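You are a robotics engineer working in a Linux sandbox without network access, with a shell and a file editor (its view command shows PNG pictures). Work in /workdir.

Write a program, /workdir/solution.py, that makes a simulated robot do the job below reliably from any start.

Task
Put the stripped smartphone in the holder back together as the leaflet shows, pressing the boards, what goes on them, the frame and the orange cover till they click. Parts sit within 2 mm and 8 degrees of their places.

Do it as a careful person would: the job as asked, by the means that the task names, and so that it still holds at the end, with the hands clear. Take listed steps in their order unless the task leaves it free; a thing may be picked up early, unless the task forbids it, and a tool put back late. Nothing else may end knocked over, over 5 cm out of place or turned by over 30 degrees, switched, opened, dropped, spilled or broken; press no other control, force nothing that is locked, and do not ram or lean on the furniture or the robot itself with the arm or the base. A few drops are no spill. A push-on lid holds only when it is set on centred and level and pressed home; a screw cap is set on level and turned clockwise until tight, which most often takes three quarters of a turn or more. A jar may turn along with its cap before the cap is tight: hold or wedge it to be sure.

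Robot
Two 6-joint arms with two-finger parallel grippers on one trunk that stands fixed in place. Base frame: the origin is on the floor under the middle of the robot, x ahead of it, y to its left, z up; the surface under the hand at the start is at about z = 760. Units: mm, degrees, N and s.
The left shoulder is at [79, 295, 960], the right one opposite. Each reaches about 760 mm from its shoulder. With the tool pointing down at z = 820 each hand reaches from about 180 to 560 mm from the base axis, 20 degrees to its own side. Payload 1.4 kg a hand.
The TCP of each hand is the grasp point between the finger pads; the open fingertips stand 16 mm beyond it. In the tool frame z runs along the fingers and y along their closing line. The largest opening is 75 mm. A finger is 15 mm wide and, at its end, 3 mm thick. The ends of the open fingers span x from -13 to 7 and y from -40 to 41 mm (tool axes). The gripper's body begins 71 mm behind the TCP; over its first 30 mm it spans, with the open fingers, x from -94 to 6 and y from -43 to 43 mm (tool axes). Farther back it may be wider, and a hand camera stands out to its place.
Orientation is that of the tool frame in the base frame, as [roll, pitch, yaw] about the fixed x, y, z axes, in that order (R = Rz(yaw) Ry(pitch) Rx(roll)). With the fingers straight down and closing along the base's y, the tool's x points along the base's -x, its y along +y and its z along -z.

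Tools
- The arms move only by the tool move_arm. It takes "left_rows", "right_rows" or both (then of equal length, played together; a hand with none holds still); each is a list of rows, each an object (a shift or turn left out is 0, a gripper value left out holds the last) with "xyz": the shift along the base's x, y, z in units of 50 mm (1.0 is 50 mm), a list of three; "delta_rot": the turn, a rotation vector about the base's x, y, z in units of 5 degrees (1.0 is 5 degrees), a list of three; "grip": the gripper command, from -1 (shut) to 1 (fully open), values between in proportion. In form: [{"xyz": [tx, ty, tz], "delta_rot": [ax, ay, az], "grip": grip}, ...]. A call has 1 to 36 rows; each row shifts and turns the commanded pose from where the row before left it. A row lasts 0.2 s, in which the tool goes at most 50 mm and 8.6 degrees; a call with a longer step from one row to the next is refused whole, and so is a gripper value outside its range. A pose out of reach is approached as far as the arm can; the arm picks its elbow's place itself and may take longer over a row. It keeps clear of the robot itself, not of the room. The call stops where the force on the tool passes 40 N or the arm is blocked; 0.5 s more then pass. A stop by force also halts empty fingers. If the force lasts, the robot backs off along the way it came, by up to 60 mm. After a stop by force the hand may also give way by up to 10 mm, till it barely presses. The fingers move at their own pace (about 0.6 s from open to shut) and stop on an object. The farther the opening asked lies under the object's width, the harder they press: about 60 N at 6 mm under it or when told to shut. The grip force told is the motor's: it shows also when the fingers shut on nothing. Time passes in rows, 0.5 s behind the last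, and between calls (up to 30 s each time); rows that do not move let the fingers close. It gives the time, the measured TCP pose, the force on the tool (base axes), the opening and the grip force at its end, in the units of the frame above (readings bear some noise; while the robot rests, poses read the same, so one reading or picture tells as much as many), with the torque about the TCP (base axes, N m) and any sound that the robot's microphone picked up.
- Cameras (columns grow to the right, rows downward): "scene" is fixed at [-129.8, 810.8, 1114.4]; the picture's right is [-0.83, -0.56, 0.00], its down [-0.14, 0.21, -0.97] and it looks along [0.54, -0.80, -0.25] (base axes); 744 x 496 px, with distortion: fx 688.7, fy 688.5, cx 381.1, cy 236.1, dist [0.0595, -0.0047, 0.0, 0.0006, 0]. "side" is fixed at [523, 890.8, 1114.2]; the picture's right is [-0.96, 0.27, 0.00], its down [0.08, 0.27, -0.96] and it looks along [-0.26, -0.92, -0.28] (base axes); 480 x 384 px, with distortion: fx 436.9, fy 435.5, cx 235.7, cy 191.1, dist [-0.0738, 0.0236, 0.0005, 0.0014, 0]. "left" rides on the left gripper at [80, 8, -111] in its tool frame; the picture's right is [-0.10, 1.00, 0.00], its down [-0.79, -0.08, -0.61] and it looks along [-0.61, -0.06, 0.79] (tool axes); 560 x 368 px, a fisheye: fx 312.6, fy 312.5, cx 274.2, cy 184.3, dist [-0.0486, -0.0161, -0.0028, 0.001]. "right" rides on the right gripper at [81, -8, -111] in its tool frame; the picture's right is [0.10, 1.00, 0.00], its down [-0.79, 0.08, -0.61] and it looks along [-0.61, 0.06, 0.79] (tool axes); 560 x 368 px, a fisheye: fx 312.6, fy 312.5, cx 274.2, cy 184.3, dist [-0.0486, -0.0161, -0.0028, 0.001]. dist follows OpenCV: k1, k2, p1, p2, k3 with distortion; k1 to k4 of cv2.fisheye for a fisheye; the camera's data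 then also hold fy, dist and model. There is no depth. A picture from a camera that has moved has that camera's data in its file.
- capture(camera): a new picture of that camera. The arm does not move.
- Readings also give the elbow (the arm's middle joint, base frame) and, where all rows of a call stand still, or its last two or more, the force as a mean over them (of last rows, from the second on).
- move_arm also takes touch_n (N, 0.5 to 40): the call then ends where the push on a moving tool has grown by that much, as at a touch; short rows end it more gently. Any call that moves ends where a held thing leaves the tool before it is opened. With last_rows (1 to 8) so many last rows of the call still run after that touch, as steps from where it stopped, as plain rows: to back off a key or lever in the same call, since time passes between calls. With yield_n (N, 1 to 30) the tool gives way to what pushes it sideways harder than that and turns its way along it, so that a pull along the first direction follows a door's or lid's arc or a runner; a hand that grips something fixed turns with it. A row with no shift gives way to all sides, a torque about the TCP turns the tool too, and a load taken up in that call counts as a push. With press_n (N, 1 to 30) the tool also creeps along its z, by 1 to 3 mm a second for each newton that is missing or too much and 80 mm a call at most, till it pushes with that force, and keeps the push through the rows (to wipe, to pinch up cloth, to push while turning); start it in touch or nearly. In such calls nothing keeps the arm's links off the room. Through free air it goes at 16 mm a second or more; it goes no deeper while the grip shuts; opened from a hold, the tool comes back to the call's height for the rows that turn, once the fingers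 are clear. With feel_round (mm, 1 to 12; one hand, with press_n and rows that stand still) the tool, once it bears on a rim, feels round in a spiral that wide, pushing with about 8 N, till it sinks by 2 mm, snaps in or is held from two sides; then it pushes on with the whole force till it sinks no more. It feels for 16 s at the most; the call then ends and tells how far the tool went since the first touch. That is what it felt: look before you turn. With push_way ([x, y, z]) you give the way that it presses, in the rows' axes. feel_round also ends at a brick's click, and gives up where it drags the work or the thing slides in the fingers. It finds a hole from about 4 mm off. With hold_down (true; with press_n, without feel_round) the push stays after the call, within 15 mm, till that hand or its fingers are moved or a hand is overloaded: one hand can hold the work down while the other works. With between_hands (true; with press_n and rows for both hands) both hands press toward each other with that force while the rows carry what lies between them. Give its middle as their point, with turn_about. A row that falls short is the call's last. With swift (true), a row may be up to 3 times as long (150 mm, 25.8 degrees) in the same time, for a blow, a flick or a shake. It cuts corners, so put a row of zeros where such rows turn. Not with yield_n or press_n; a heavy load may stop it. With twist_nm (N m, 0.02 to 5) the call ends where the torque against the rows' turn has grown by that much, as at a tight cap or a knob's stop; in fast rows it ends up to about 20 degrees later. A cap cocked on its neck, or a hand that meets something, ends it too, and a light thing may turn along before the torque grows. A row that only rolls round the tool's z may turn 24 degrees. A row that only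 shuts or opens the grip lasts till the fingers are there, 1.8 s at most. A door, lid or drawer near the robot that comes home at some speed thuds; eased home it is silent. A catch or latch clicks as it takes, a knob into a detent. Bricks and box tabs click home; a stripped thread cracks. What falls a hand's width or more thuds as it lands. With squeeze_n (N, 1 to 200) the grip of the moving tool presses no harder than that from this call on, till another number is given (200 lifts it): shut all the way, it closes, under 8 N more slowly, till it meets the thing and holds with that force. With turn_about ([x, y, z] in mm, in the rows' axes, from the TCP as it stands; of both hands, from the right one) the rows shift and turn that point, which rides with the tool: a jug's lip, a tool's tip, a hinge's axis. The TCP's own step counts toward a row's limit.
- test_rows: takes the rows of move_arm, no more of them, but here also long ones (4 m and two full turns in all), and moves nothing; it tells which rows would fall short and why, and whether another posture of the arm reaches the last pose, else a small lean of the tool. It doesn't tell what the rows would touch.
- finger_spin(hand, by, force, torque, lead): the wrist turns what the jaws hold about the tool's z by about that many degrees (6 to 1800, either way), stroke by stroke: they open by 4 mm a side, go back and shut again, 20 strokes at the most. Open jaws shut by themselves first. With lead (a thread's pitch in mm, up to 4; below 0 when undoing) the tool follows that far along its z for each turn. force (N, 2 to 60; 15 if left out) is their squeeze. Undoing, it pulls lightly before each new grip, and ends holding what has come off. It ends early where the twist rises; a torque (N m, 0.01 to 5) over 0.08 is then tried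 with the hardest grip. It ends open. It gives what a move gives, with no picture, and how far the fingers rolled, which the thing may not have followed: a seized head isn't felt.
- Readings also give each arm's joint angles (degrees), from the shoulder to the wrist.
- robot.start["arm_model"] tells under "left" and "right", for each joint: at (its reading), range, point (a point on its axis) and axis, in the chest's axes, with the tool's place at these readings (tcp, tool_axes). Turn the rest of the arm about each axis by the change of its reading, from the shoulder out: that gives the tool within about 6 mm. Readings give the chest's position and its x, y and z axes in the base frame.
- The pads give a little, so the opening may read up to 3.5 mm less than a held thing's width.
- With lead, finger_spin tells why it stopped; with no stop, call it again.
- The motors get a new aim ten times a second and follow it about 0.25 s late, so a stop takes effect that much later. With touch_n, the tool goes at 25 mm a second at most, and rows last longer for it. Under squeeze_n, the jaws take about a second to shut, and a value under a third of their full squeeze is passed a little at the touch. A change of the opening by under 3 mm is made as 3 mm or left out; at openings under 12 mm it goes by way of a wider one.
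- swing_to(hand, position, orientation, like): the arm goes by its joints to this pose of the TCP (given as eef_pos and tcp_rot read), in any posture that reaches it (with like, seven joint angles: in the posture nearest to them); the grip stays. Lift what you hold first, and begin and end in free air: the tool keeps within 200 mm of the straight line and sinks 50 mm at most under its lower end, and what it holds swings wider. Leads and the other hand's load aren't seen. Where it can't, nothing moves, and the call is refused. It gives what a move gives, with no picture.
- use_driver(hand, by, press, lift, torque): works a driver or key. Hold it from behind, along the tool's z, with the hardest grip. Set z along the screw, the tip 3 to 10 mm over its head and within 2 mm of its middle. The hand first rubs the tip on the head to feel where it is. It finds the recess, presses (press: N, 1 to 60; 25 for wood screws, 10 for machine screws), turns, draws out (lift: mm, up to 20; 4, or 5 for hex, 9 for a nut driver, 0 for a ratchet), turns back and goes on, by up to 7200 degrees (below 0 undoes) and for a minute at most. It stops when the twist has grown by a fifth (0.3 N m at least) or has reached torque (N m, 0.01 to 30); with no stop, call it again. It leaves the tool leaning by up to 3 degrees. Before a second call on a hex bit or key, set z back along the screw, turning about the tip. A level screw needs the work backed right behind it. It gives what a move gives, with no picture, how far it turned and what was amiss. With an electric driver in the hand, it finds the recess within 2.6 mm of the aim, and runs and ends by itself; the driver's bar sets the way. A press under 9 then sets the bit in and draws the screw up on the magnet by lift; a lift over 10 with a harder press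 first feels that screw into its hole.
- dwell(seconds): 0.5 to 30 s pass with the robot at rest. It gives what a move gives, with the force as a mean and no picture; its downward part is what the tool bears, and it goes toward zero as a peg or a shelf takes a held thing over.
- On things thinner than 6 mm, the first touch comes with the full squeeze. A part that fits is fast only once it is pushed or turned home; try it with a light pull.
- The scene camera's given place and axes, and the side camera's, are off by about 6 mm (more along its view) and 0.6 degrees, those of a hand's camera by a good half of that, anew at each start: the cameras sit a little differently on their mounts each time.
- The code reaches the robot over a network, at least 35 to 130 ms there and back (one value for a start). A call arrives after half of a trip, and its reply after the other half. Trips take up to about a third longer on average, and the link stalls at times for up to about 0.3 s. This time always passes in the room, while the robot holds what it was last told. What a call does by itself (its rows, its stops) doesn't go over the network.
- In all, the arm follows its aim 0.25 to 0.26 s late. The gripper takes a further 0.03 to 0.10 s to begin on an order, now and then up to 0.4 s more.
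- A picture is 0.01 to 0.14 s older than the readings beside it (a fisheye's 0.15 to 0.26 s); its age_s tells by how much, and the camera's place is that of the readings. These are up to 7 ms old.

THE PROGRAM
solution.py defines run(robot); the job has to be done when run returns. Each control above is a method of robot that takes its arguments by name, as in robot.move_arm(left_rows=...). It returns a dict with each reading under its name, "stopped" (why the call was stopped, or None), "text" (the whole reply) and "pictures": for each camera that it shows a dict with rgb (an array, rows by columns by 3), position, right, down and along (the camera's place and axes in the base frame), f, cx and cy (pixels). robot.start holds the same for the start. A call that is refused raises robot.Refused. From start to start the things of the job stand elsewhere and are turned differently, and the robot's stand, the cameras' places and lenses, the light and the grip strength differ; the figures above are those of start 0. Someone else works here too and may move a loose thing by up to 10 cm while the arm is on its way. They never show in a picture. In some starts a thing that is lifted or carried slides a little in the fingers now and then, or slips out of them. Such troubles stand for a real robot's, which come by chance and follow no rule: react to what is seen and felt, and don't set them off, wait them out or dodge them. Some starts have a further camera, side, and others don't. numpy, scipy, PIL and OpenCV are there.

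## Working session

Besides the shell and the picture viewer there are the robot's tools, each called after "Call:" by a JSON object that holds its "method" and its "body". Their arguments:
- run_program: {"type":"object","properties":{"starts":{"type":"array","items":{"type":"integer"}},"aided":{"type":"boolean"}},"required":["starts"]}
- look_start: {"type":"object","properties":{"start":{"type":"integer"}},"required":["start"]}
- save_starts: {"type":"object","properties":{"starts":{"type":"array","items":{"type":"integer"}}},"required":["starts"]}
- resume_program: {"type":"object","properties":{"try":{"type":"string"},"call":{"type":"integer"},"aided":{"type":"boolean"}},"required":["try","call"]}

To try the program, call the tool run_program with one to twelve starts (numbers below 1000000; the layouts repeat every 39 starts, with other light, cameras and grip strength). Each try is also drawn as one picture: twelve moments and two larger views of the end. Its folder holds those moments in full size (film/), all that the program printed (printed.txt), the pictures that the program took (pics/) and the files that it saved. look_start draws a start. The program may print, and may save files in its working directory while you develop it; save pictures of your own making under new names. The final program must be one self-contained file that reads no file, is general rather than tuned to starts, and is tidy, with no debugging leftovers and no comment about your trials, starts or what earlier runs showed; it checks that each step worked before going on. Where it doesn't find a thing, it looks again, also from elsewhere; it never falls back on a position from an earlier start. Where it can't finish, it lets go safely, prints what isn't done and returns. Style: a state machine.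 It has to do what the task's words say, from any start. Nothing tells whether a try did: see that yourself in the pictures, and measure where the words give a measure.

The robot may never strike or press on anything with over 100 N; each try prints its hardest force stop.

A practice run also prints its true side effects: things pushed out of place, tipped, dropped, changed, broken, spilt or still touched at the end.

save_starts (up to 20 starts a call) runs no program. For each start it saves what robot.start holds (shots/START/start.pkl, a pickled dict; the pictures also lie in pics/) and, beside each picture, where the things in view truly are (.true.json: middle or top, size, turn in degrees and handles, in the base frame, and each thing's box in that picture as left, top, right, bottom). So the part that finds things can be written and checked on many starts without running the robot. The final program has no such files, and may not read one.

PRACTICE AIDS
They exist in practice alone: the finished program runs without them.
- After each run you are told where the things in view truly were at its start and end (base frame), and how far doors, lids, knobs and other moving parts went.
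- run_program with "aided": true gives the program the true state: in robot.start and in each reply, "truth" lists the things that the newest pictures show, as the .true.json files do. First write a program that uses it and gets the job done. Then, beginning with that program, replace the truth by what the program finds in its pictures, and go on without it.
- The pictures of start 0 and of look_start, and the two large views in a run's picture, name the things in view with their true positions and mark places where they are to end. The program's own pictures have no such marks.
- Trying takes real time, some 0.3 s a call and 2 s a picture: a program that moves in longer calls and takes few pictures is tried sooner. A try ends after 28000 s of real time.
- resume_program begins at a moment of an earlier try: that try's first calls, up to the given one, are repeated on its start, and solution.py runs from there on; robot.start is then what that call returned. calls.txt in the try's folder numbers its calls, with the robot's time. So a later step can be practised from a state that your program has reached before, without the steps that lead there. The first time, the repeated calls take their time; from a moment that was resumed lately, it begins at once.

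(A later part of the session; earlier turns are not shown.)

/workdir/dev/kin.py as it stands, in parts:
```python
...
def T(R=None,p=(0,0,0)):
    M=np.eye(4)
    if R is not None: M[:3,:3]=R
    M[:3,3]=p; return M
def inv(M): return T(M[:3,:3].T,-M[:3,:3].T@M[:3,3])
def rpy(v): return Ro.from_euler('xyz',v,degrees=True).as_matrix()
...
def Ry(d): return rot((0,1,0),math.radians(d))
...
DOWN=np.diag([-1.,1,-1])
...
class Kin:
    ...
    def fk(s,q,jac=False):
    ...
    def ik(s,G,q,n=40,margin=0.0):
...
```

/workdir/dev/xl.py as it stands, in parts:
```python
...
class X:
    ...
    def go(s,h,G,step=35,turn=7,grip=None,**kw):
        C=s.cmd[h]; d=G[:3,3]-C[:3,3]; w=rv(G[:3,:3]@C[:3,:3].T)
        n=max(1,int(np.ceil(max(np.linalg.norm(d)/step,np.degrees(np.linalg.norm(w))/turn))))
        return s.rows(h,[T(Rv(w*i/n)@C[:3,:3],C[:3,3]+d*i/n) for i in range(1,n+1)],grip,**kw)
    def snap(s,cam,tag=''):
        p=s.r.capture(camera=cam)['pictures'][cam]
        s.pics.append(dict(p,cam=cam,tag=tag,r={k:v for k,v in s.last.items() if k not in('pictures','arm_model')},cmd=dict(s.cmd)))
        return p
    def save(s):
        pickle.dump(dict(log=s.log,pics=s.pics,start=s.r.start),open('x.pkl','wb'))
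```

Call:
{"method": "run_program", "body": {"starts": [2]}}

```text
start 2: the program ran to its end; ended at 21 s after 28 calls; force stops 0; side effects: none; picture: runs/006_start2/film.png
truly, at the start (base frame, mm): earpiece middle [484.0, -223.0, 769.0], turned 69.0 degrees; selfie camera middle [391.0, -156.0, 769.0], turned 73.0 degrees; headphone module middle [336.0, -49.0, 769.0], turned -8.0 degrees; vibration motor middle [295.0, -149.0, 769.0], turned 94.0 degrees; slim battery middle [377.0, -290.0, 769.0], turned 175.0 degrees; logic board middle [475.0, 125.0, 776.0], turned -90.0 degrees; charging board middle [490.0, -145.0, 776.0], turned -90.0 degrees; main camera middle [265.0, 84.0, 767.0], turned 83.0 degrees; wide camera middle [385.0, -221.0, 769.0], turned 96.0 degrees; shield can middle [310.0, 125.0, 775.0], turned -90.0 degrees; sim reader middle [310.0, 5.0, 775.0], turned -90.0 degrees; loudspeaker middle [331.0, 115.0, 769.0], turned 173.0 degrees; link strip middle [358.0, -95.0, 769.0], turned -5.0 degrees; connector clip middle [363.0, -85.0, 775.0], turned -90.0 degrees; mid frame middle [313.0, 206.0, 771.0], turned 156.0 degrees; rear cover middle [496.0, -342.0, 769.0], turned 36.0 degrees
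truly, at the end (base frame, mm): earpiece middle [484.0, -223.0, 769.0], turned 69.0 degrees; selfie camera middle [391.0, -156.0, 769.0], turned 73.0 degrees; headphone module middle [336.0, -49.0, 769.0], turned -8.0 degrees; vibration motor middle [295.0, -149.0, 769.0], turned 94.0 degrees; slim battery middle [377.0, -290.0, 769.0], turned 175.0 degrees; logic board middle [475.0, 125.0, 776.0], turned -90.0 degrees; charging board middle [490.0, -145.0, 776.0], turned -90.0 degrees; main camera middle [265.0, 84.0, 767.0], turned 83.0 degrees; wide camera middle [385.0, -221.0, 769.0], turned 96.0 degrees; shield can middle [310.0, 125.0, 775.0], turned -90.0 degrees; sim reader middle [310.0, 5.0, 775.0], turned -90.0 degrees; loudspeaker middle [331.0, 115.0, 769.0], turned 173.0 degrees; link strip middle [358.0, -95.0, 769.0], turned -5.0 degrees; connector clip middle [363.0, -85.0, 775.0], turned -90.0 degrees; mid frame middle [313.0, 206.0, 771.0], turned 156.0 degrees; rear cover middle [496.0, -342.0, 769.0], turned 36.0 degrees
[465.5, -12.4, 854.0] None
[467.2, -14.2, 811.3] None
[468.7, 10.6, 808.0] None
[470.7, -28.4, 819.8] None
[528.5, 145.9, 897.0] None
[528.6, 11.7, 905.0] None
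[528.2, -130.0, 909.1] None
[535.2, -134.1, 929.7] None
[537.8, 9.5, 914.4] None
[537.8, 149.2, 913.6] None
[570.4, 148.3, 993.8] None
[570.6, 10.6, 992.2] None
[571.5, -68.8, 1001.8] None
```

```bash
cd /workdir/dev; cat > mont.py <<'E'
import sys,pickle,cv2,numpy as np
def mont(ims,cols,out='/tmp/a.png',scale=1,rgb=True):
    ims=[cv2.resize(i,None,fx=scale,fy=scale,interpolation=cv2.INTER_CUBIC) if scale!=1 else i for i in ims]
    ims=[np.dstack([i]*3) if i.ndim==2 else i for i in ims]
    H=max(i.shape[0] for i in ims);W=max(i.shape[1] for i in ims)
    rows=-(-len(ims)//cols); M=np.zeros((rows*H,cols*W,3),np.uint8)
    for k,i in enumerate(ims): M[k//cols*H:k//cols*H+i.shape[0],k%cols*W:k%cols*W+i.shape[1]]=np.clip(i,0,255)
    cv2.imwrite(out,M[...,::-1] if rgb else M)
if __name__=='__main__':
    d=pickle.load(open(sys.argv[1],'rb')); idx=eval(sys.argv[2]); 
    mont([d['pics'][i]['rgb'][::-1,::-1] for i in idx],int(sys.argv[3]),scale=float(sys.argv[4]))
E
python3 mont.py ../runs/006_start2/x.pkl "[1,2,4,5,6,8,10,11,12]" 3 1
```

```text
(no output)
```

View /tmp/a.png

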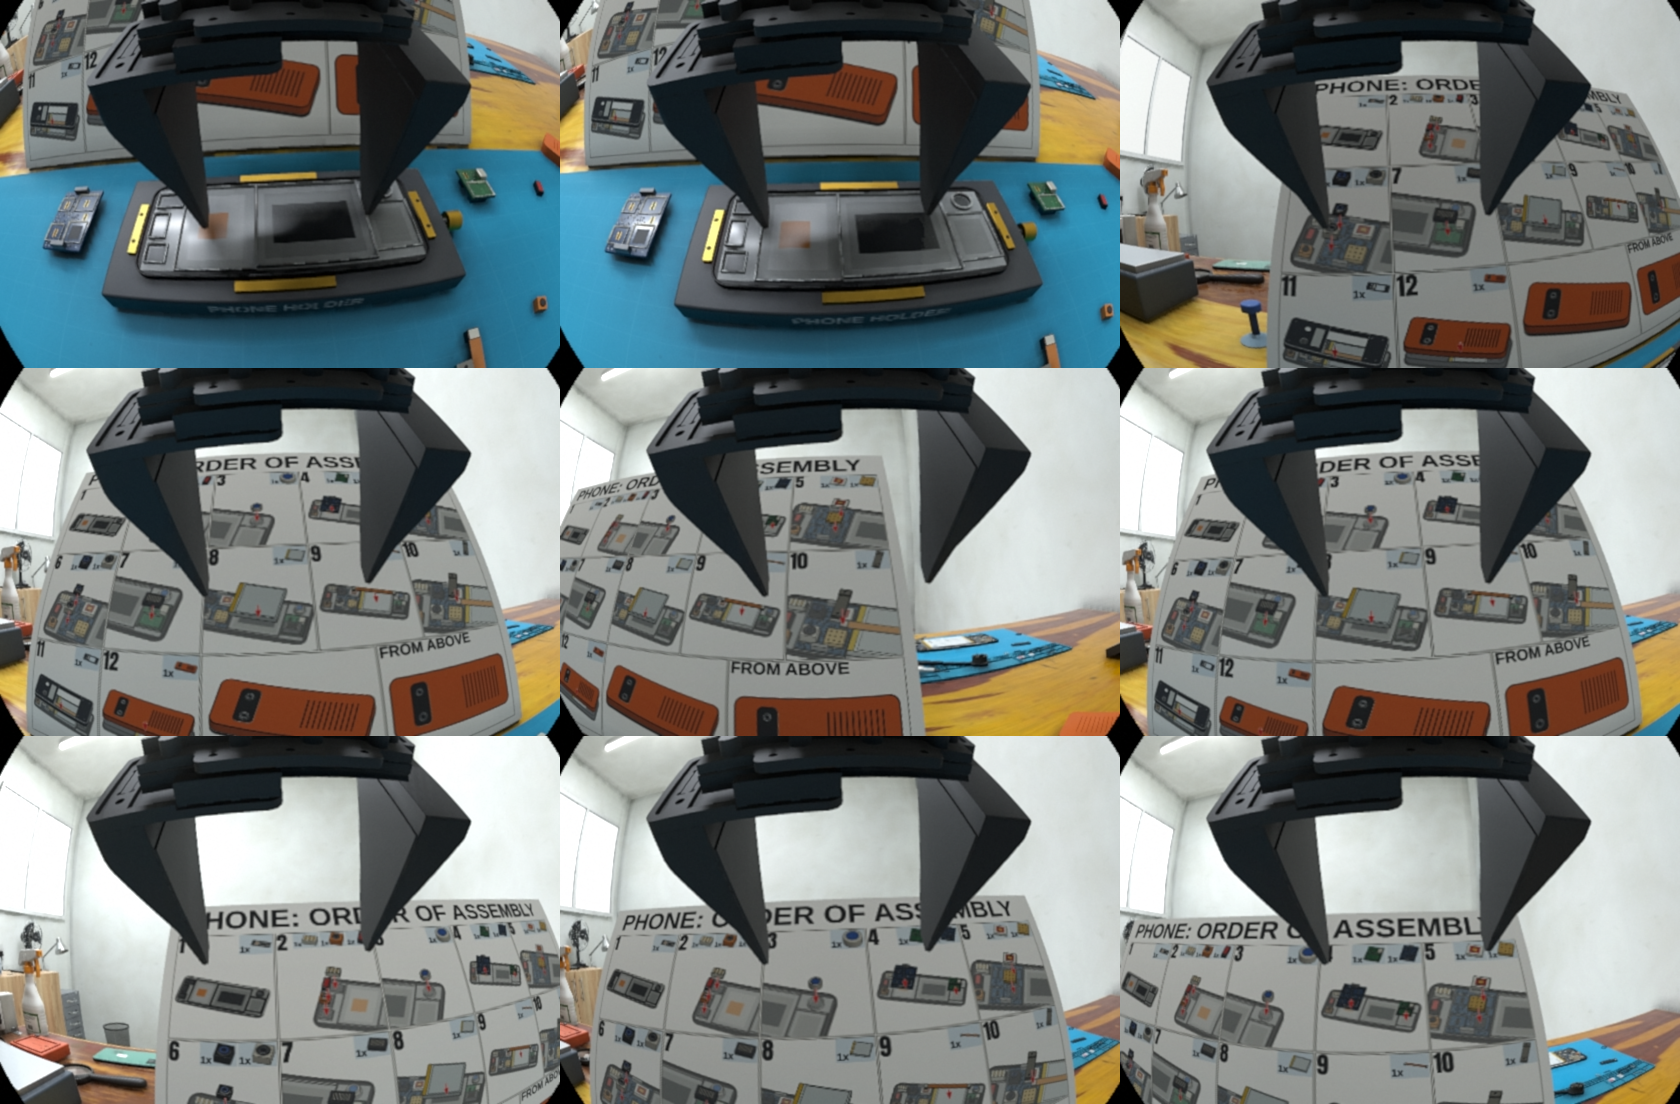

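```bash
cd /workdir/dev; cat > cam.py <<'E'
import numpy as np, cv2
from kin import *
def campose(p): return T(Ro.from_matrix(np.array([p['right'],p['down'],p['along']]).T).as_matrix(),p['position'])
def proj(p,P):
    """camera-frame points -> pixels"""
    P=np.asarray(P,float); x,y,z=P[...,0],P[...,1],P[...,2]; k=p['dist']
    if p['model']=='fisheye':
        r=np.hypot(x,y)+1e-12; t=np.arctan2(r,z); t2=t*t
        s=t*(1+t2*(k[0]+t2*(k[1]+t2*(k[2]+t2*k[3]))))/r; a,b=x*s,y*s
    else:
        x,y=x/z,y/z; r2=x*x+y*y; s=1+r2*(k[0]+r2*(k[1]+r2*k[4]))
        a=x*s+2*k[2]*x*y+k[3]*(r2+2*x*x); b=y*s+k[2]*(r2+2*y*y)+2*k[3]*x*y
    return np.stack([p['f']*a+p['cx'],p['fy']*b+p['cy']],-1)
def rays(p,uv):
    uv=np.asarray(uv,float); K=np.array([[p['f'],0,p['cx']],[0,p['fy'],p['cy']],[0,0,1]]); k=np.array(p['dist'],float)
    if p['model']=='fisheye':
        a=(uv[...,0]-p['cx'])/p['f'];b=(uv[...,1]-p['cy'])/p['fy'];d=np.hypot(a,b)+1e-12;t=d.copy()
        for i in range(15):
            t2=t*t; t=np.minimum(d/(1+t2*(k[0]+t2*(k[1]+t2*(k[2]+t2*k[3])))),1.45)
        return np.stack([a/d*np.sin(t),b/d*np.sin(t),np.cos(t)],-1)
    n=cv2.undistortPoints(uv.reshape(-1,1,2),K,k).reshape(uv.shape); r=np.concatenate([n,np.ones(uv.shape[:-1]+(1,))],-1)
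    return r/np.linalg.norm(r,axis=-1,keepdims=True)
def tri(os,ds):
    A=sum(np.eye(3)-np.outer(d,d) for d in ds); b=sum((np.eye(3)-np.outer(d,d))@o for o,d in zip(os,ds)); return np.linalg.solve(A,b)
def xf(M,P): return np.asarray(P)@M[:3,:3].T+M[:3,3]
def ortho(p,C,O,U,V,nu,nv,interp=cv2.INTER_CUBIC):
    g=np.array(O)+np.arange(nu)[None,:,None]*np.array(U)+np.arange(nv)[:,None,None]*np.array(V)
    uv=proj(p,xf(inv(C),g)).astype(np.float32)
    return cv2.remap(p['rgb'],uv[...,0],uv[...,1],interp)
O={0:(475,175),1:(525,225),2:(475,125),3:(575,75),4:(425,225),5:(575,125),6:(425,75),7:(525,75),8:(575,225),9:(525,275),10:(475,125),11:(525,275),12:(575,125),13:(525,275),14:(425,75),15:(425,175),16:(575,125),17:(425,175),18:(575,125),19:(575,175),20:(525,175),21:(525,125),22:(575,125),23:(475,125),24:(475,225),25:(525,125),26:(475,225),27:(475,125),28:(425,225),29:(525,175),30:(625,225),31:(625,175),32:(425,75),33:(625,225),34:(525,175),35:(475,225),36:(625,125),37:(575,225),38:(525,125)}
E
python3 - <<'E'
from cam import *
import pickle
def ray(s,uv):
    p=pickle.load(open(f'../shots/{s}/start.pkl','rb'))['pictures']['scene'];C=campose(p)
    return C[:3,3]-np.r_[O[s],0],C[:3,:3]@rays(p,np.array([uv]))[0]
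for n,obs in [('TL',[(2,(53,141)),(1,(676,412)),(3,(7,152))]),('BL',[(2,(201,386)),(1,(573,337)),(3,(142,380))]),('BR',[(2,(336,272)),(1,(335,430))]),('TR',[(2,(246,112)),(3,(232,97)),(4,(201,57))]),
  ('matFL',[(2,(165,428)),(1,(592,316))]),('matNL',[(2,(440,471)),(1,(524,186))]),('matNR',[(2,(517,256)),(1,(194,316))])]:
    r=[ray(*o) for o in obs]; print(n,tri([a for a,b in r],[b for a,b in r]).round())
E
python3 mont.py ../runs/006_start2/x.pkl "[1]" 1 1; python3 -c "
import cv2
im=cv2.imread('/tmp/a.png'); cv2.imwrite('/tmp/a.png',cv2.resize(im[150:330,30:520],None,fx=3.2,fy=3.2,interpolation=cv2.INTER_CUBIC))"
```

```text
TL [ 218.  112. 1022.]
BL [ 69. 123. 773.]
BR [  70. -305.  768.]
TR [ 214. -287. 1027.]
matFL [ 63. 185. 766.]
matNL [-207.  191.  774.]
matNR [-206. -466.  773.]
```

View /tmp/a.png

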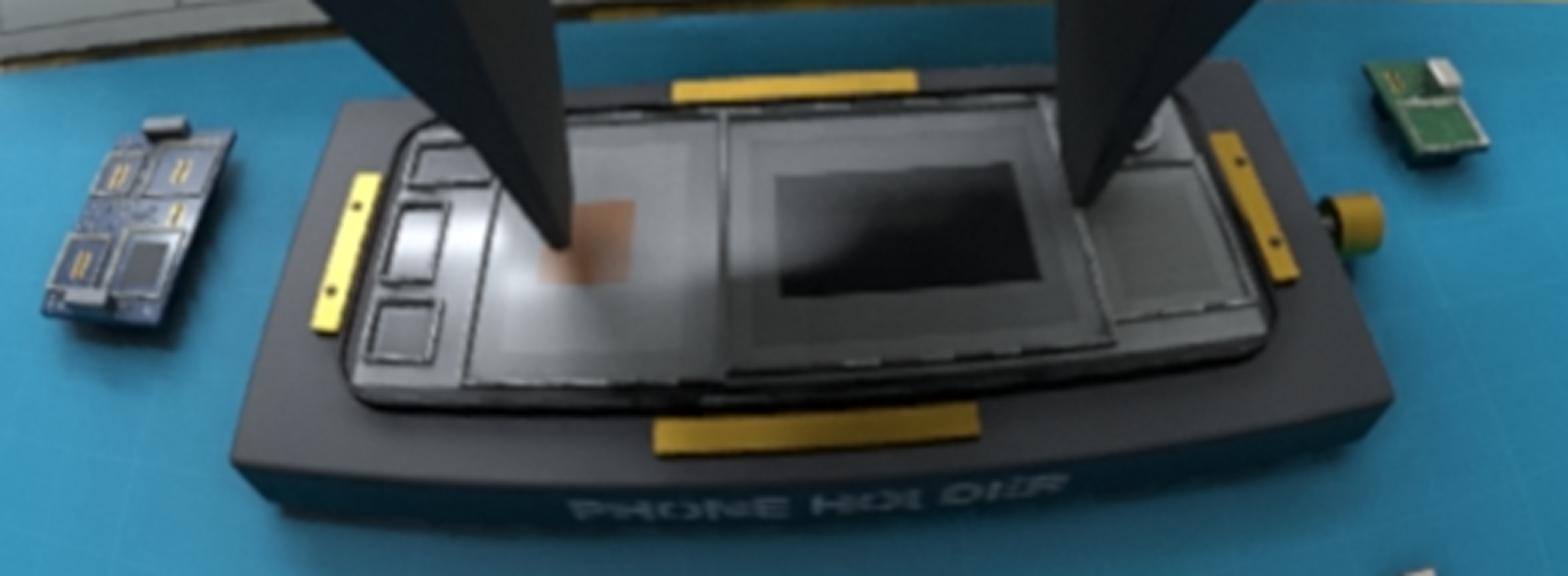

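```bash
cd /workdir/dev; cat > ../solution.py <<'E'
import sys; sys.path.insert(0,'/workdir/dev')
from xl import *
def run(robot):
    x=X(robot)
    o=np.array([425,225,0.])
    up=np.array([0.5,0,0.866]); n=np.array([-0.866,0,0.5]); B=o+[68,120,765]
    x.go('right',T(DOWN,[280,-300,1000]))
    h='left'
    x.go(h,T(Ry(-55)@DOWN,[430,250,1000]))
    for row,cols in ((224,range(5)),(136,range(4,-1,-1)),(60,range(2))):
        for c in cols:
            for j in range(2):
                p=B+up*(row+42+j*5)+n*40+[0,-42-84*c+j*6,0]
                G=T(Ry(-60 if row>100 else -50)@DOWN,p)
                q,e=x.kin[h].ik(G,x.q(h),80)
                if e>1: print('unreach',row,c,e); continue
                x.go(h,G); x.snap(h,(row,c))
                if x.last['stopped']: print(x.last['stopped']); x.save(); return
    x.save()
E
```

```text
(no output)
```

Call:
{"method": "run_program", "body": {"starts": [28]}}

```text
start 28: the program ran to its end; ended at 30 s after 50 calls; force stops 0; side effects: none; picture: runs/007_start28/film.png
truly, at the start (base frame, mm): earpiece middle [463.0, 388.0, 769.0], turned 111.0 degrees; selfie camera middle [287.0, -125.0, 769.0], turned 155.0 degrees; headphone module middle [223.0, 280.0, 769.0], turned -97.0 degrees; vibration motor middle [274.0, 286.0, 769.0], turned -44.0 degrees; slim battery middle [245.0, 15.0, 769.0], turned 140.0 degrees; logic board middle [425.0, 225.0, 776.0], turned -90.0 degrees; charging board middle [440.0, -45.0, 776.0], turned -90.0 degrees; main camera middle [335.0, 230.0, 769.0], turned -177.0 degrees; wide camera middle [238.0, 342.0, 769.0], turned -141.0 degrees; shield can middle [260.0, 225.0, 775.0], turned -90.0 degrees; sim reader middle [260.0, 105.0, 775.0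], turned -90.0 degrees; loudspeaker middle [381.0, -100.0, 769.0], turned 119.0 degrees; link strip middle [341.0, 13.0, 769.0], turned 94.0 degrees; connector clip middle [313.0, 15.0, 775.0], turned -90.0 degrees; mid frame middle [354.0, 408.0, 771.0], turned -60.0 degrees; rear cover middle [458.0, -207.0, 771.0], turned -119.0 degrees
truly, at the end (base frame, mm): earpiece middle [463.0, 388.0, 769.0], turned 111.0 degrees; selfie camera middle [287.0, -125.0, 769.0], turned 155.0 degrees; headphone module middle [223.0, 280.0, 769.0], turned -97.0 degrees; vibration motor middle [274.0, 286.0, 769.0], turned -44.0 degrees; slim battery middle [245.0, 15.0, 769.0], turned 140.0 degrees; logic board middle [425.0, 225.0, 776.0], turned -90.0 degrees; charging board middle [440.0, -45.0, 776.0], turned -90.0 degrees; main camera middle [335.0, 230.0, 769.0], turned -177.0 degrees; wide camera middle [238.0, 342.0, 769.0], turned -141.0 degrees; shield can middle [260.0, 225.0, 775.0], turned -90.0 degrees; sim reader middle [260.0, 105.0, 775.0], turned -90.0 degrees; loudspeaker middle [381.0, -100.0, 769.0], turned 119.0 degrees; link strip middle [341.0, 13.0, 769.0], turned 94.0 degrees; connector clip middle [313.0, 15.0, 775.0], turned -90.0 degrees; mid frame middle [354.0, 408.0, 771.0], turned -60.0 degrees; rear cover middle [458.0, -207.0, 771.0], turned -119.0 degrees
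```

```bash
cd /workdir/dev; cat > leaf.py <<'E'
from cam import *
from mont import mont
import pickle
d=pickle.load(open('../runs/007_start28/x.pkl','rb'))
o=np.array([425,225,0.]);up=np.array([0.5,0,0.866]);B=o+[68,120,765]
ims=[];s=0.2
for i in range(0,len(d['pics']),2):
    p=d['pics'][i];row,c=p['tag']
    im=ortho(p,campose(p),B+up*(row+50)+[0,-84*c+8,0],[0,-s,0],-up*s,500,500).astype(np.float32)
    im=im*(215/np.percentile(im,90))
    im=im+1.2*(im-cv2.GaussianBlur(im,(0,0),3))
    ims.append(im)
mont([ims[i] for i in (1,2,3,4,9,8)],3,'/tmp/a.png');mont([ims[i] for i in (7,6,5,10,11,0)],3,'/tmp/b.png')
E
python3 leaf.py
```

```text
(no output)
```

View /tmp/a.png

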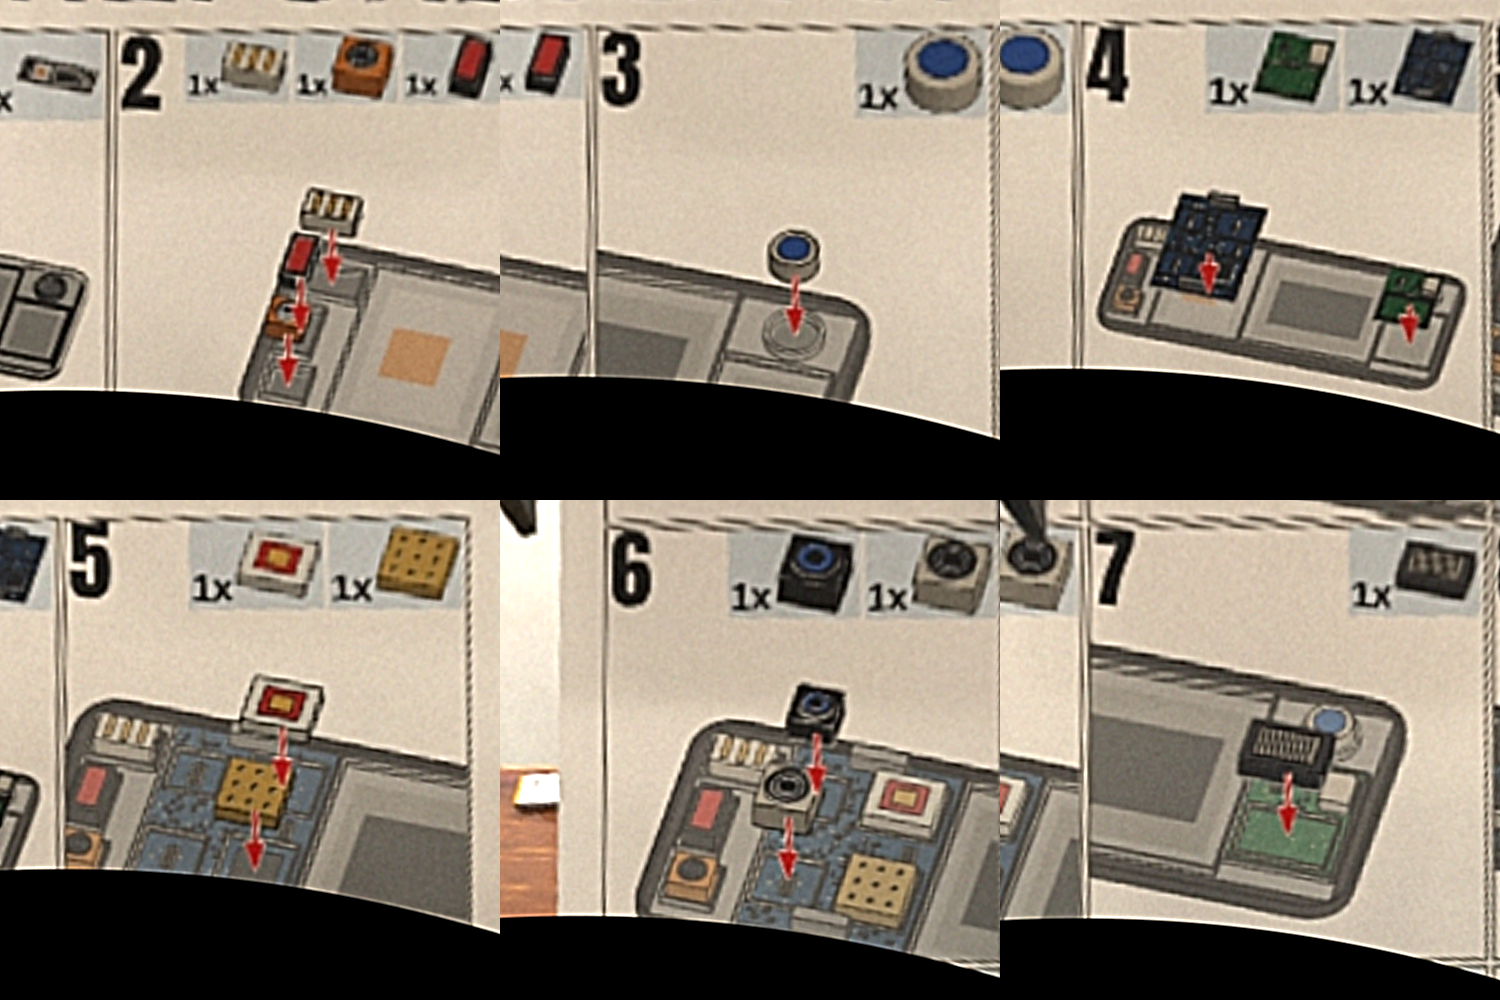

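View /tmp/b.png

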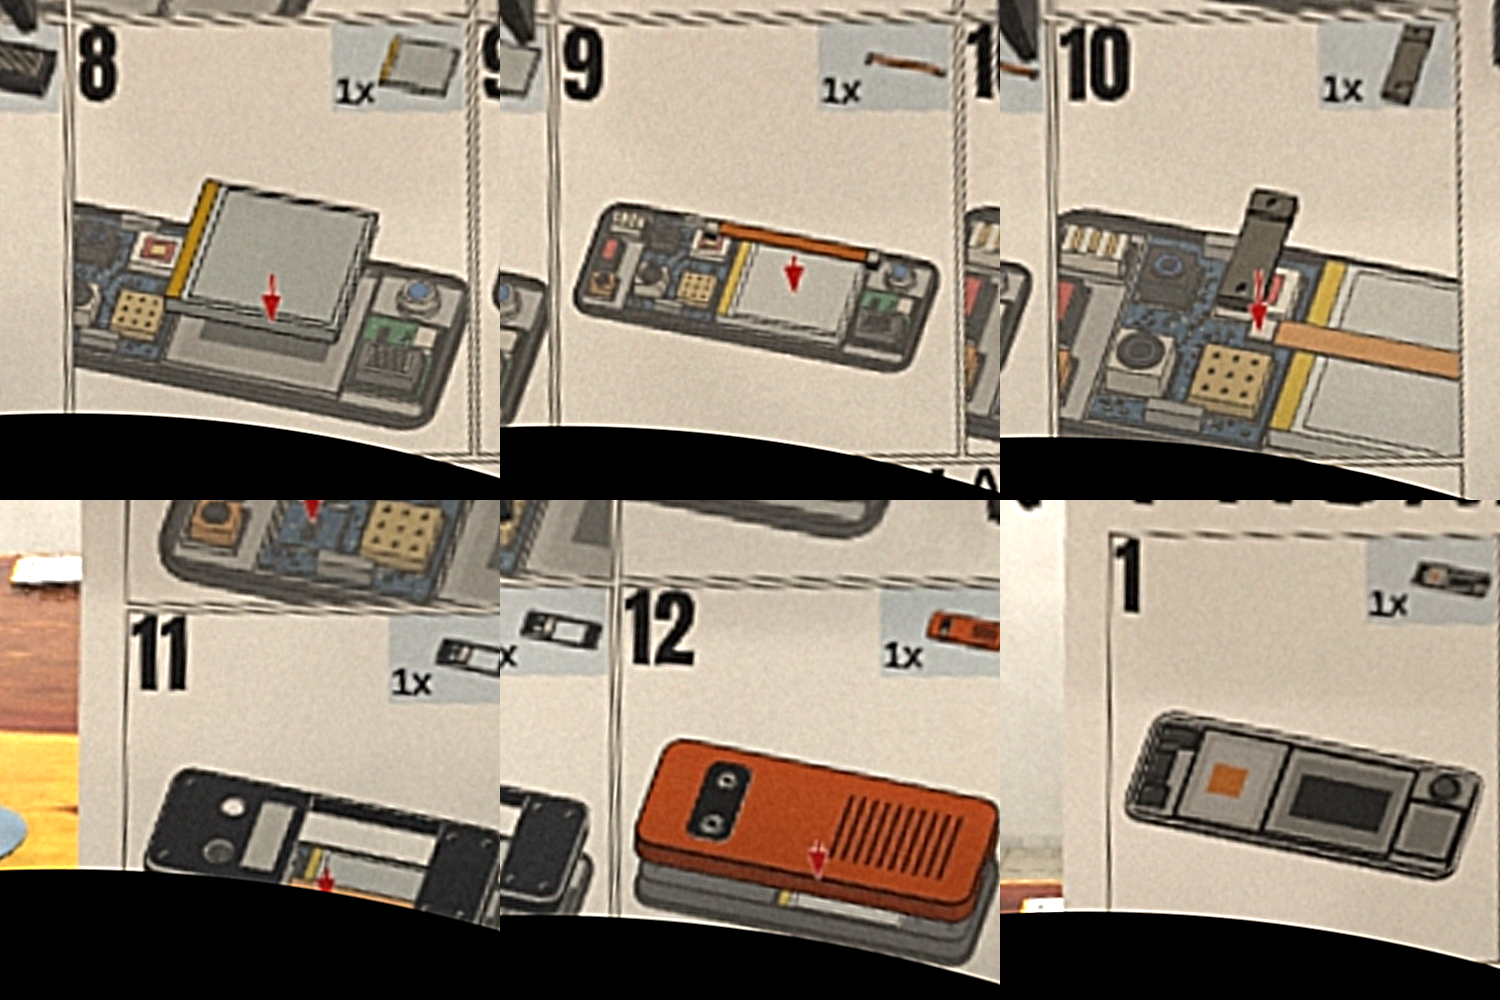

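```bash
cd /workdir
cat > solution.py <<'E'
import sys; sys.path.insert(0,'/workdir/dev')
from xl import *
def run(robot):
    t0=time.time()
    x=X(robot); h='left'; k=x.kin[h]
    x.go(h,T(Ry(-15)@DOWN,[400,150,900]))
    q0,_=k.ik(x.cmd[h],x.q(h))
    # slow ramps on all joints, one small step per call
    q=q0.copy()
    for sg,n in ((1,12),(-1,24),(1,12)):
        for i in range(n):
            q=q+sg*np.radians([0.12,0.12,0.12,0.2,0.2,0.2]); x.rows(h,[k.fk(q)])
    rng=np.random.default_rng(0)
    # larger random moves
    for i in range(20):
        q=q0+np.radians(rng.uniform(-3,3,6)); x.go(h,k.fk(q),step=5)
    # dithers
    for A in (1.5,1.0):
      for n in (6,12):
        for i in range(4):
            q=q0+np.radians(rng.uniform(-1,1,6))
            x.rows(h,[k.fk(q+np.radians(A)*(1-j/n)*(-1)**j*np.array([1,1,1,1,1,1])) for j in range(n+1)])
    x.save(); print(t0,time.time())
E
```

```text
(no output)
```

Call:
{"method": "run_program", "body": {"starts": [4,17,6]}}

```text
start 4: the program ran to its end; ended at 122 s after 85 calls; force stops 0; side effects: none; picture: runs/008_start4/film.png
truly, at the start (base frame, mm): earpiece middle [239.0, -95.0, 769.0], turned 141.0 degrees; selfie camera middle [259.0, 274.0, 769.0], turned -8.0 degrees; headphone module middle [242.0, 89.0, 769.0], turned 87.0 degrees; vibration motor middle [347.0, -72.0, 769.0], turned 177.0 degrees; slim battery middle [242.0, -5.0, 769.0], turned 69.0 degrees; logic board middle [425.0, 225.0, 776.0], turned -90.0 degrees; charging board middle [440.0, -45.0, 776.0], turned -90.0 degrees; main camera middle [298.0, -102.0, 769.0], turned 30.0 degrees; wide camera middle [329.0, 406.0, 769.0], turned 25.0 degrees; shield can middle [260.0, 225.0, 775.0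], turned -90.0 degrees; sim reader middle [260.0, 105.0, 775.0], turned -90.0 degrees; loudspeaker middle [332.0, 226.0, 769.0], turned -19.0 degrees; link strip middle [389.0, -254.0, 763.0], turned -16.0 degrees; connector clip middle [313.0, 15.0, 775.0], turned -90.0 degrees; mid frame middle [282.0, 339.0, 771.0], turned 14.0 degrees; rear cover middle [424.0, -132.0, 771.0], turned 8.0 degrees
truly, at the end (base frame, mm): earpiece middle [239.0, -95.0, 769.0], turned 141.0 degrees; selfie camera middle [259.0, 274.0, 769.0], turned -8.0 degrees; headphone module middle [242.0, 89.0, 769.0], turned 87.0 degrees; vibration motor middle [347.0, -72.0, 769.0], turned 177.0 degrees; slim battery middle [242.0, -5.0, 769.0], turned 69.0 degrees; logic board middle [425.0, 225.0, 776.0], turned -90.0 degrees; charging board middle [440.0, -45.0, 776.0], turned -90.0 degrees; main camera middle [298.0, -102.0, 769.0], turned 30.0 degrees; wide camera middle [329.0, 406.0, 769.0], turned 25.0 degrees; shield can middle [260.0, 225.0, 775.0], turned -90.0 degrees; sim reader middle [260.0, 105.0, 775.0], turned -90.0 degrees; loudspeaker middle [332.0, 226.0, 769.0], turned -19.0 degrees; link strip middle [389.0, -254.0, 763.0], turned -16.0 degrees; connector clip middle [313.0, 15.0, 775.0], turned -90.0 degrees; mid frame middle [282.0, 339.0, 771.0], turned 14.0 degrees; rear cover middle [424.0, -132.0, 771.0], turned 8.0 degrees
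1798167400.3021665 1798167510.526387

start 17: the program ran to its end; ended at 124 s after 85 calls; force stops 0; side effects: none; picture: runs/008_start17/film.png
truly, at the start (base frame, mm): earpiece middle [279.0, 325.0, 769.0], turned -24.0 degrees; selfie camera middle [284.0, 192.0, 769.0], turned -157.0 degrees; headphone module middle [235.0, 169.0, 769.0], turned 179.0 degrees; vibration motor middle [257.0, 232.0, 769.0], turned 82.0 degrees; slim battery middle [322.0, -146.0, 769.0], turned 95.0 degrees; logic board middle [425.0, 175.0, 776.0], turned -90.0 degrees; charging board middle [440.0, -95.0, 776.0], turned -90.0 degrees; main camera middle [347.0, 316.0, 769.0], turned 139.0 degrees; wide camera middle [226.0, -11.0, 769.0], turned 71.0 degrees; shield can middle [260.0, 175.0, 775.0], turned -90.0 degrees; sim reader middle [260.0, 55.0, 775.0], turned -90.0 degrees; loudspeaker middle [455.0, 163.0, 769.0], turned -90.0 degrees; link strip middle [348.0, 156.0, 769.0], turned -96.0 degrees; connector clip middle [313.0, -35.0, 775.0], turned -90.0 degrees; mid frame middle [400.0, 285.0, 771.0], turned -90.0 degrees; rear cover middle [404.0, -269.0, 771.0], turned -42.0 degrees
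truly, at the end (base frame, mm): earpiece middle [279.0, 325.0, 769.0], turned -24.0 degrees; selfie camera middle [284.0, 192.0, 769.0], turned -157.0 degrees; headphone module middle [235.0, 169.0, 769.0], turned 179.0 degrees; vibration motor middle [257.0, 232.0, 769.0], turned 82.0 degrees; slim battery middle [322.0, -146.0, 769.0], turned 95.0 degrees; logic board middle [425.0, 175.0, 776.0], turned -90.0 degrees; charging board middle [440.0, -95.0, 776.0], turned -90.0 degrees; main camera middle [347.0, 316.0, 769.0], turned 139.0 degrees; wide camera middle [226.0, -11.0, 769.0], turned 71.0 degrees; shield can middle [260.0, 175.0, 775.0], turned -90.0 degrees; sim reader middle [260.0, 55.0, 775.0], turned -90.0 degrees; loudspeaker middle [455.0, 163.0, 769.0], turned -90.0 degrees; link strip middle [348.0, 156.0, 769.0], turned -96.0 degrees; connector clip middle [313.0, -35.0, 775.0], turned -90.0 degrees; mid frame middle [400.0, 285.0, 771.0], turned -90.0 degrees; rear cover middle [404.0, -269.0, 771.0], turned -42.0 degrees
1798167407.6236057 1798167518.2730317

start 6: the program ran to its end; ended at 123 s after 85 calls; force stops 0; side effects: none; picture: runs/008_start6/film.png
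truly, at the start (base frame, mm): earpiece middle [307.0, 141.0, 769.0], turned -158.0 degrees; selfie camera middle [456.0, 75.0, 769.0], turned 114.0 degrees; headphone module middle [212.0, -38.0, 764.0], turned 90.0 degrees; vibration motor middle [299.0, 22.0, 769.0], turned -17.0 degrees; slim battery middle [243.0, -256.0, 769.0], turned -157.0 degrees; logic board middle [425.0, 75.0, 776.0], turned -90.0 degrees; charging board middle [440.0, -195.0, 776.0], turned -90.0 degrees; main camera middle [394.0, 118.0, 769.0], turned -16.0 degrees; wide camera middle [334.0, 195.0, 769.0], turned 168.0 degrees; shield can middle [260.0, 75.0, 775.0], turned -90.0 degrees; sim reader middle [260.0, -45.0, 775.0], turned -90.0 degrees; loudspeaker middle [248.0, -196.0, 769.0], turned 131.0 degrees; link strip middle [329.0, -297.0, 769.0], turned 94.0 degrees; connector clip middle [313.0, -135.0, 775.0], turned -90.0 degrees; mid frame middle [416.0, 224.0, 771.0], turned -124.0 degrees; rear cover middle [472.0, -317.0, 771.0], turned -14.0 degrees
truly, at the end (base frame, mm): earpiece middle [307.0, 141.0, 769.0], turned -158.0 degrees; selfie camera middle [456.0, 75.0, 769.0], turned 114.0 degrees; headphone module middle [212.0, -38.0, 764.0], turned 90.0 degrees; vibration motor middle [299.0, 22.0, 769.0], turned -17.0 degrees; slim battery middle [243.0, -256.0, 769.0], turned -157.0 degrees; logic board middle [425.0, 75.0, 776.0], turned -90.0 degrees; charging board middle [440.0, -195.0, 776.0], turned -90.0 degrees; main camera middle [394.0, 118.0, 769.0], turned -16.0 degrees; wide camera middle [334.0, 195.0, 769.0], turned 168.0 degrees; shield can middle [260.0, 75.0, 775.0], turned -90.0 degrees; sim reader middle [260.0, -45.0, 775.0], turned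 -90.0 degrees; loudspeaker middle [248.0, -196.0, 769.0], turned 131.0 degrees; link strip middle [329.0, -297.0, 769.0], turned 94.0 degrees; connector clip middle [313.0, -135.0, 775.0], turned -90.0 degrees; mid frame middle [416.0, 224.0, 771.0], turned -124.0 degrees; rear cover middle [472.0, -317.0, 771.0], turned -14.0 degrees
1798167408.4375613 1798167514.983581
```

```bash
ls /workdir/runs
```

```text
003_start1
004_start0
005_start0
006_start2
007_start28
008_start17
008_start4
008_start6
```

```bash
cd /workdir/dev; cat > dyn.py <<'E'
from kin import *
import pickle,sys
np.set_printoptions(precision=2,suppress=True,linewidth=200)
try:
    import matplotlib; print('mpl ok')
except Exception as e: print(e)
for s in (4,17,6):
    d=pickle.load(open(f'../runs/008_start{s}/x.pkl','rb'));k=Kin(d['start'],'left')
    Q=[];C=[];F=[];P=[]
    for l in d['log']:
        r=l['r'];q=np.radians(np.array(r['left_joint angles'])[J]);M=T(rpy(r['left_tcp_rot']),r['left_eef_pos'])
        qm,_=k.ik(M,q);qc,_=k.ik(l['cmd'],q);Q.append(qm);C.append(qc);P.append(M[:3,3]-l['cmd'][:3,3])
        F.append(np.degrees(qm-q))
    Q=np.degrees(Q);C=np.degrees(C);P=np.array(P)
    print('fk vs joints',np.abs(F).max(0))
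    if s==4:
        for i in range(0,49,2): print(i,(C[i]-C[0]),Q[i]-C[i])
        for i in range(49,61): print(i,C[i]-C[i-1],Q[i]-C[i])
    E=(Q-C)[49:69];sg=np.sign(np.diff(C,axis=0))[48:68]
    print('rand: mean',E.mean(0),'lag',(E*sg).mean(0),'res',(E-E.mean(0)-sg*(E*sg).mean(0)).std(0))
    for j in range(4): 
        E=(Q-C)[69+4*j:73+4*j];print('dither',j,E.mean(0),E.std(0),P[69+4*j:73+4*j].std(0))
E
python3 dyn.py
```

```text
No module named 'matplotlib'
fk vs joints [0.1  0.13 0.18 0.16 0.1  0.09]
0 [0. 0. 0. 0. 0. 0.] [ 0.3  -0.42 -1.03  0.89 -0.27  0.43]
2 [0.24 0.24 0.24 0.4  0.4  0.4 ] [ 0.08 -0.6  -0.48  0.05 -0.51  0.09]
4 [0.48 0.48 0.48 0.8  0.8  0.8 ] [ 0.07 -0.65 -0.46 -0.11 -0.31 -0.11]
6 [0.72 0.72 0.72 1.2  1.2  1.2 ] [-0.08 -0.69 -0.1  -0.26 -0.35 -0.22]
8 [0.96 0.96 0.96 1.6  1.6  1.6 ] [-0.08 -0.74  0.07 -0.43 -0.4  -0.3 ]
10 [1.2 1.2 1.2 2.  2.  2. ] [-0.12 -0.83  0.34 -0.5  -0.38 -0.21]
12 [1.44 1.44 1.44 2.4  2.4  2.4 ] [-0.22 -0.74  0.08 -0.5  -0.48 -0.21]
14 [1.2 1.2 1.2 2.  2.  2. ] [-0.16 -0.44  0.32  0.19 -0.04  0.15]
16 [0.96 0.96 0.96 1.6  1.6  1.6 ] [ 0.1  -0.17  0.52  0.45  0.28  0.35]
18 [0.72 0.72 0.72 1.2  1.2  1.2 ] [0.24 0.04 0.49 0.57 0.43 0.41]
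20 [0.48 0.48 0.48 0.8  0.8  0.8 ] [0.29 0.35 0.35 0.66 0.49 0.46]
22 [0.24 0.24 0.24 0.4  0.4  0.4 ] [0.38 0.49 0.67 0.1  0.7  0.42]
24 [-0. -0.  0. -0.  0.  0.] [0.35 0.64 0.44 0.1  0.68 0.46]
26 [-0.24 -0.24 -0.24 -0.4  -0.4  -0.4 ] [0.32 0.86 0.35 0.42 0.62 0.46]
28 [-0.48 -0.48 -0.48 -0.8  -0.8  -0.8 ] [0.2  0.78 0.23 0.55 0.32 0.32]
30 [-0.72 -0.72 -0.72 -1.2  -1.2  -1.2 ] [0.28 0.53 0.31 0.1  0.5  0.31]
32 [-0.96 -0.96 -0.96 -1.6  -1.6  -1.6 ] [0.16 0.78 0.45 0.46 0.3  0.35]
34 [-1.2 -1.2 -1.2 -2.  -2.  -2. ] [0.35 0.81 0.49 0.45 0.52 0.43]
36 [-1.44 -1.44 -1.44 -2.4  -2.4  -2.4 ] [0.43 0.7  0.59 0.1  0.49 0.54]
38 [-1.2 -1.2 -1.2 -2.  -2.  -2. ] [ 0.07  0.52  0.27 -0.22 -0.04  0.13]
40 [-0.96 -0.96 -0.96 -1.6  -1.6  -1.6 ] [-0.06  0.32  0.    0.08 -0.29 -0.19]
42 [-0.72 -0.72 -0.72 -1.2  -1.2  -1.2 ] [-0.23  0.14 -0.28 -0.21 -0.58 -0.4 ]
44 [-0.48 -0.48 -0.48 -0.8  -0.8  -0.8 ] [-0.31 -0.16 -0.12 -0.32 -0.44 -0.31]
46 [-0.24 -0.24 -0.24 -0.4  -0.4  -0.4 ] [-0.3  -0.38 -0.08 -0.37 -0.33 -0.59]
48 [ 0. -0.  0. -0.  0.  0.] [-0.33 -0.63 -0.17 -0.62 -0.52 -0.28]
49 [ 0.82 -1.38 -2.75 -2.9   1.88  2.48] [-0.07  0.62  0.34  0.76 -0.35 -0.27]
50 [-0.18  2.76  3.02  5.51  0.02 -5.46] [ 0.1  -0.84 -0.19 -0.61 -0.05  0.37]
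51 [ 1.5  -4.18  1.12 -4.56  0.28  3.23] [-0.1   1.28 -0.53  0.52 -0.19 -0.44]
52 [-3.35  2.33 -4.21 -0.31 -1.16  0.63] [ 0.38 -0.59  0.44  0.22  0.53 -0.18]
53 [ 1.89 -0.23  5.81  5.14  0.09  0.02] [-0.19 -0.23 -0.41 -0.21  0.19  0.  ]
54 [ 0.44  0.03 -5.17 -1.56 -0.96 -2.04] [-0.12 -0.19  0.85  0.09  0.6   0.68]
55 [-1.22  3.    4.79 -2.18  0.28  0.07] [ 0.18 -0.51 -0.42  0.15  0.25  0.11]
56 [ 0.65 -3.31 -3.25  3.19 -2.07  1.81] [ 0.07  0.87  0.57 -0.35  0.78 -0.04]
57 [-3.06  2.97  2.37 -3.91  3.9  -3.39] [ 0.5  -0.54 -0.42  0.43  0.02  0.61]
58 [ 1.51 -4.09 -2.02  3.34 -3.88 -0.04] [ 0.01  1.04  0.08 -0.3   0.77  0.41]
59 [ 0.41  0.29 -2.16 -1.3   0.41  3.72] [-0.06  0.58  0.5   0.19  0.28 -0.09]
60 [-1.23  4.46  1.65 -2.85  1.98  1.53] [ 0.32 -0.26 -0.35  0.41 -0.4  -0.32]
rand: mean [ 0.05  0.13 -0.02  0.02  0.13  0.1 ] lag [-0.2  -0.5  -0.36 -0.25 -0.31 -0.29] res [0.15 0.4  0.23 0.25 0.29 0.16]
dither 0 [ 0.02  0.38  0.25 -0.34  0.14  0.01] [0.1  0.17 0.19 0.27 0.07 0.13] [0.54 0.43 1.41]
dither 1 [ 0.08  0.14  0.27 -0.29  0.08  0.04] [0.04 0.13 0.25 0.17 0.05 0.04] [0.72 0.48 0.95]
dither 2 [-0.03  0.46  0.15 -0.34  0.08 -0.02] [0.06 0.17 0.24 0.1  0.11 0.07] [1.06 0.21 1.99]
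dither 3 [-0.03  0.2   0.43 -0.47  0.05 -0.01] [0.05 0.1  0.06 0.02 0.08 0.08] [0.29 0.17 0.4 ]
fk vs joints [0.08 0.13 0.17 0.12 0.1  0.12]
rand: mean [ 0.05  0.15 -0.16  0.2   0.03  0.15] lag [-0.24 -0.58 -0.39 -0.29 -0.28 -0.24] res [0.11 0.44 0.24 0.24 0.26 0.19]
dither 0 [ 0.09  0.28  0.19 -0.16 -0.06  0.1 ] [0.11 0.08 0.37 0.16 0.12 0.07] [1.23 0.69 1.25]
dither 1 [ 0.02  0.16 -0.   -0.04 -0.03  0.02] [0.17 0.19 0.3  0.26 0.1  0.17] [1.22 1.27 1.54]
dither 2 [ 0.23  0.4  -0.01 -0.1   0.06  0.32] [0.06 0.32 0.15 0.04 0.05 0.15] [0.77 0.63 2.4 ]
dither 3 [ 0.16  0.18  0.11 -0.05  0.03  0.22] [0.06 0.19 0.06 0.16 0.06 0.08] [0.27 0.33 1.34]
fk vs joints [0.11 0.13 0.18 0.16 0.09 0.12]
rand: mean [ 0.    0.31 -0.36  0.28  0.03  0.11] lag [-0.27 -0.5  -0.41 -0.38 -0.32 -0.34] res [0.15 0.4  0.29 0.23 0.27 0.22]
dither 0 [ 0.05  0.52  0.03 -0.16  0.07  0.05] [0.02 0.08 0.15 0.06 0.03 0.01] [0.82 0.28 0.22]
dither 1 [ 0.05  0.29 -0.05 -0.12  0.07  0.1 ] [0.05 0.16 0.18 0.13 0.05 0.05] [0.45 0.3  0.26]
dither 2 [ 0.09  0.58 -0.03 -0.2   0.12  0.15] [0.07 0.36 0.12 0.1  0.06 0.12] [0.61 0.56 2.54]
dither 3 [ 0.1   0.58 -0.11 -0.2   0.17  0.13] [0.06 0.06 0.02 0.08 0.08 0.07] [0.39 0.3  0.35]
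```

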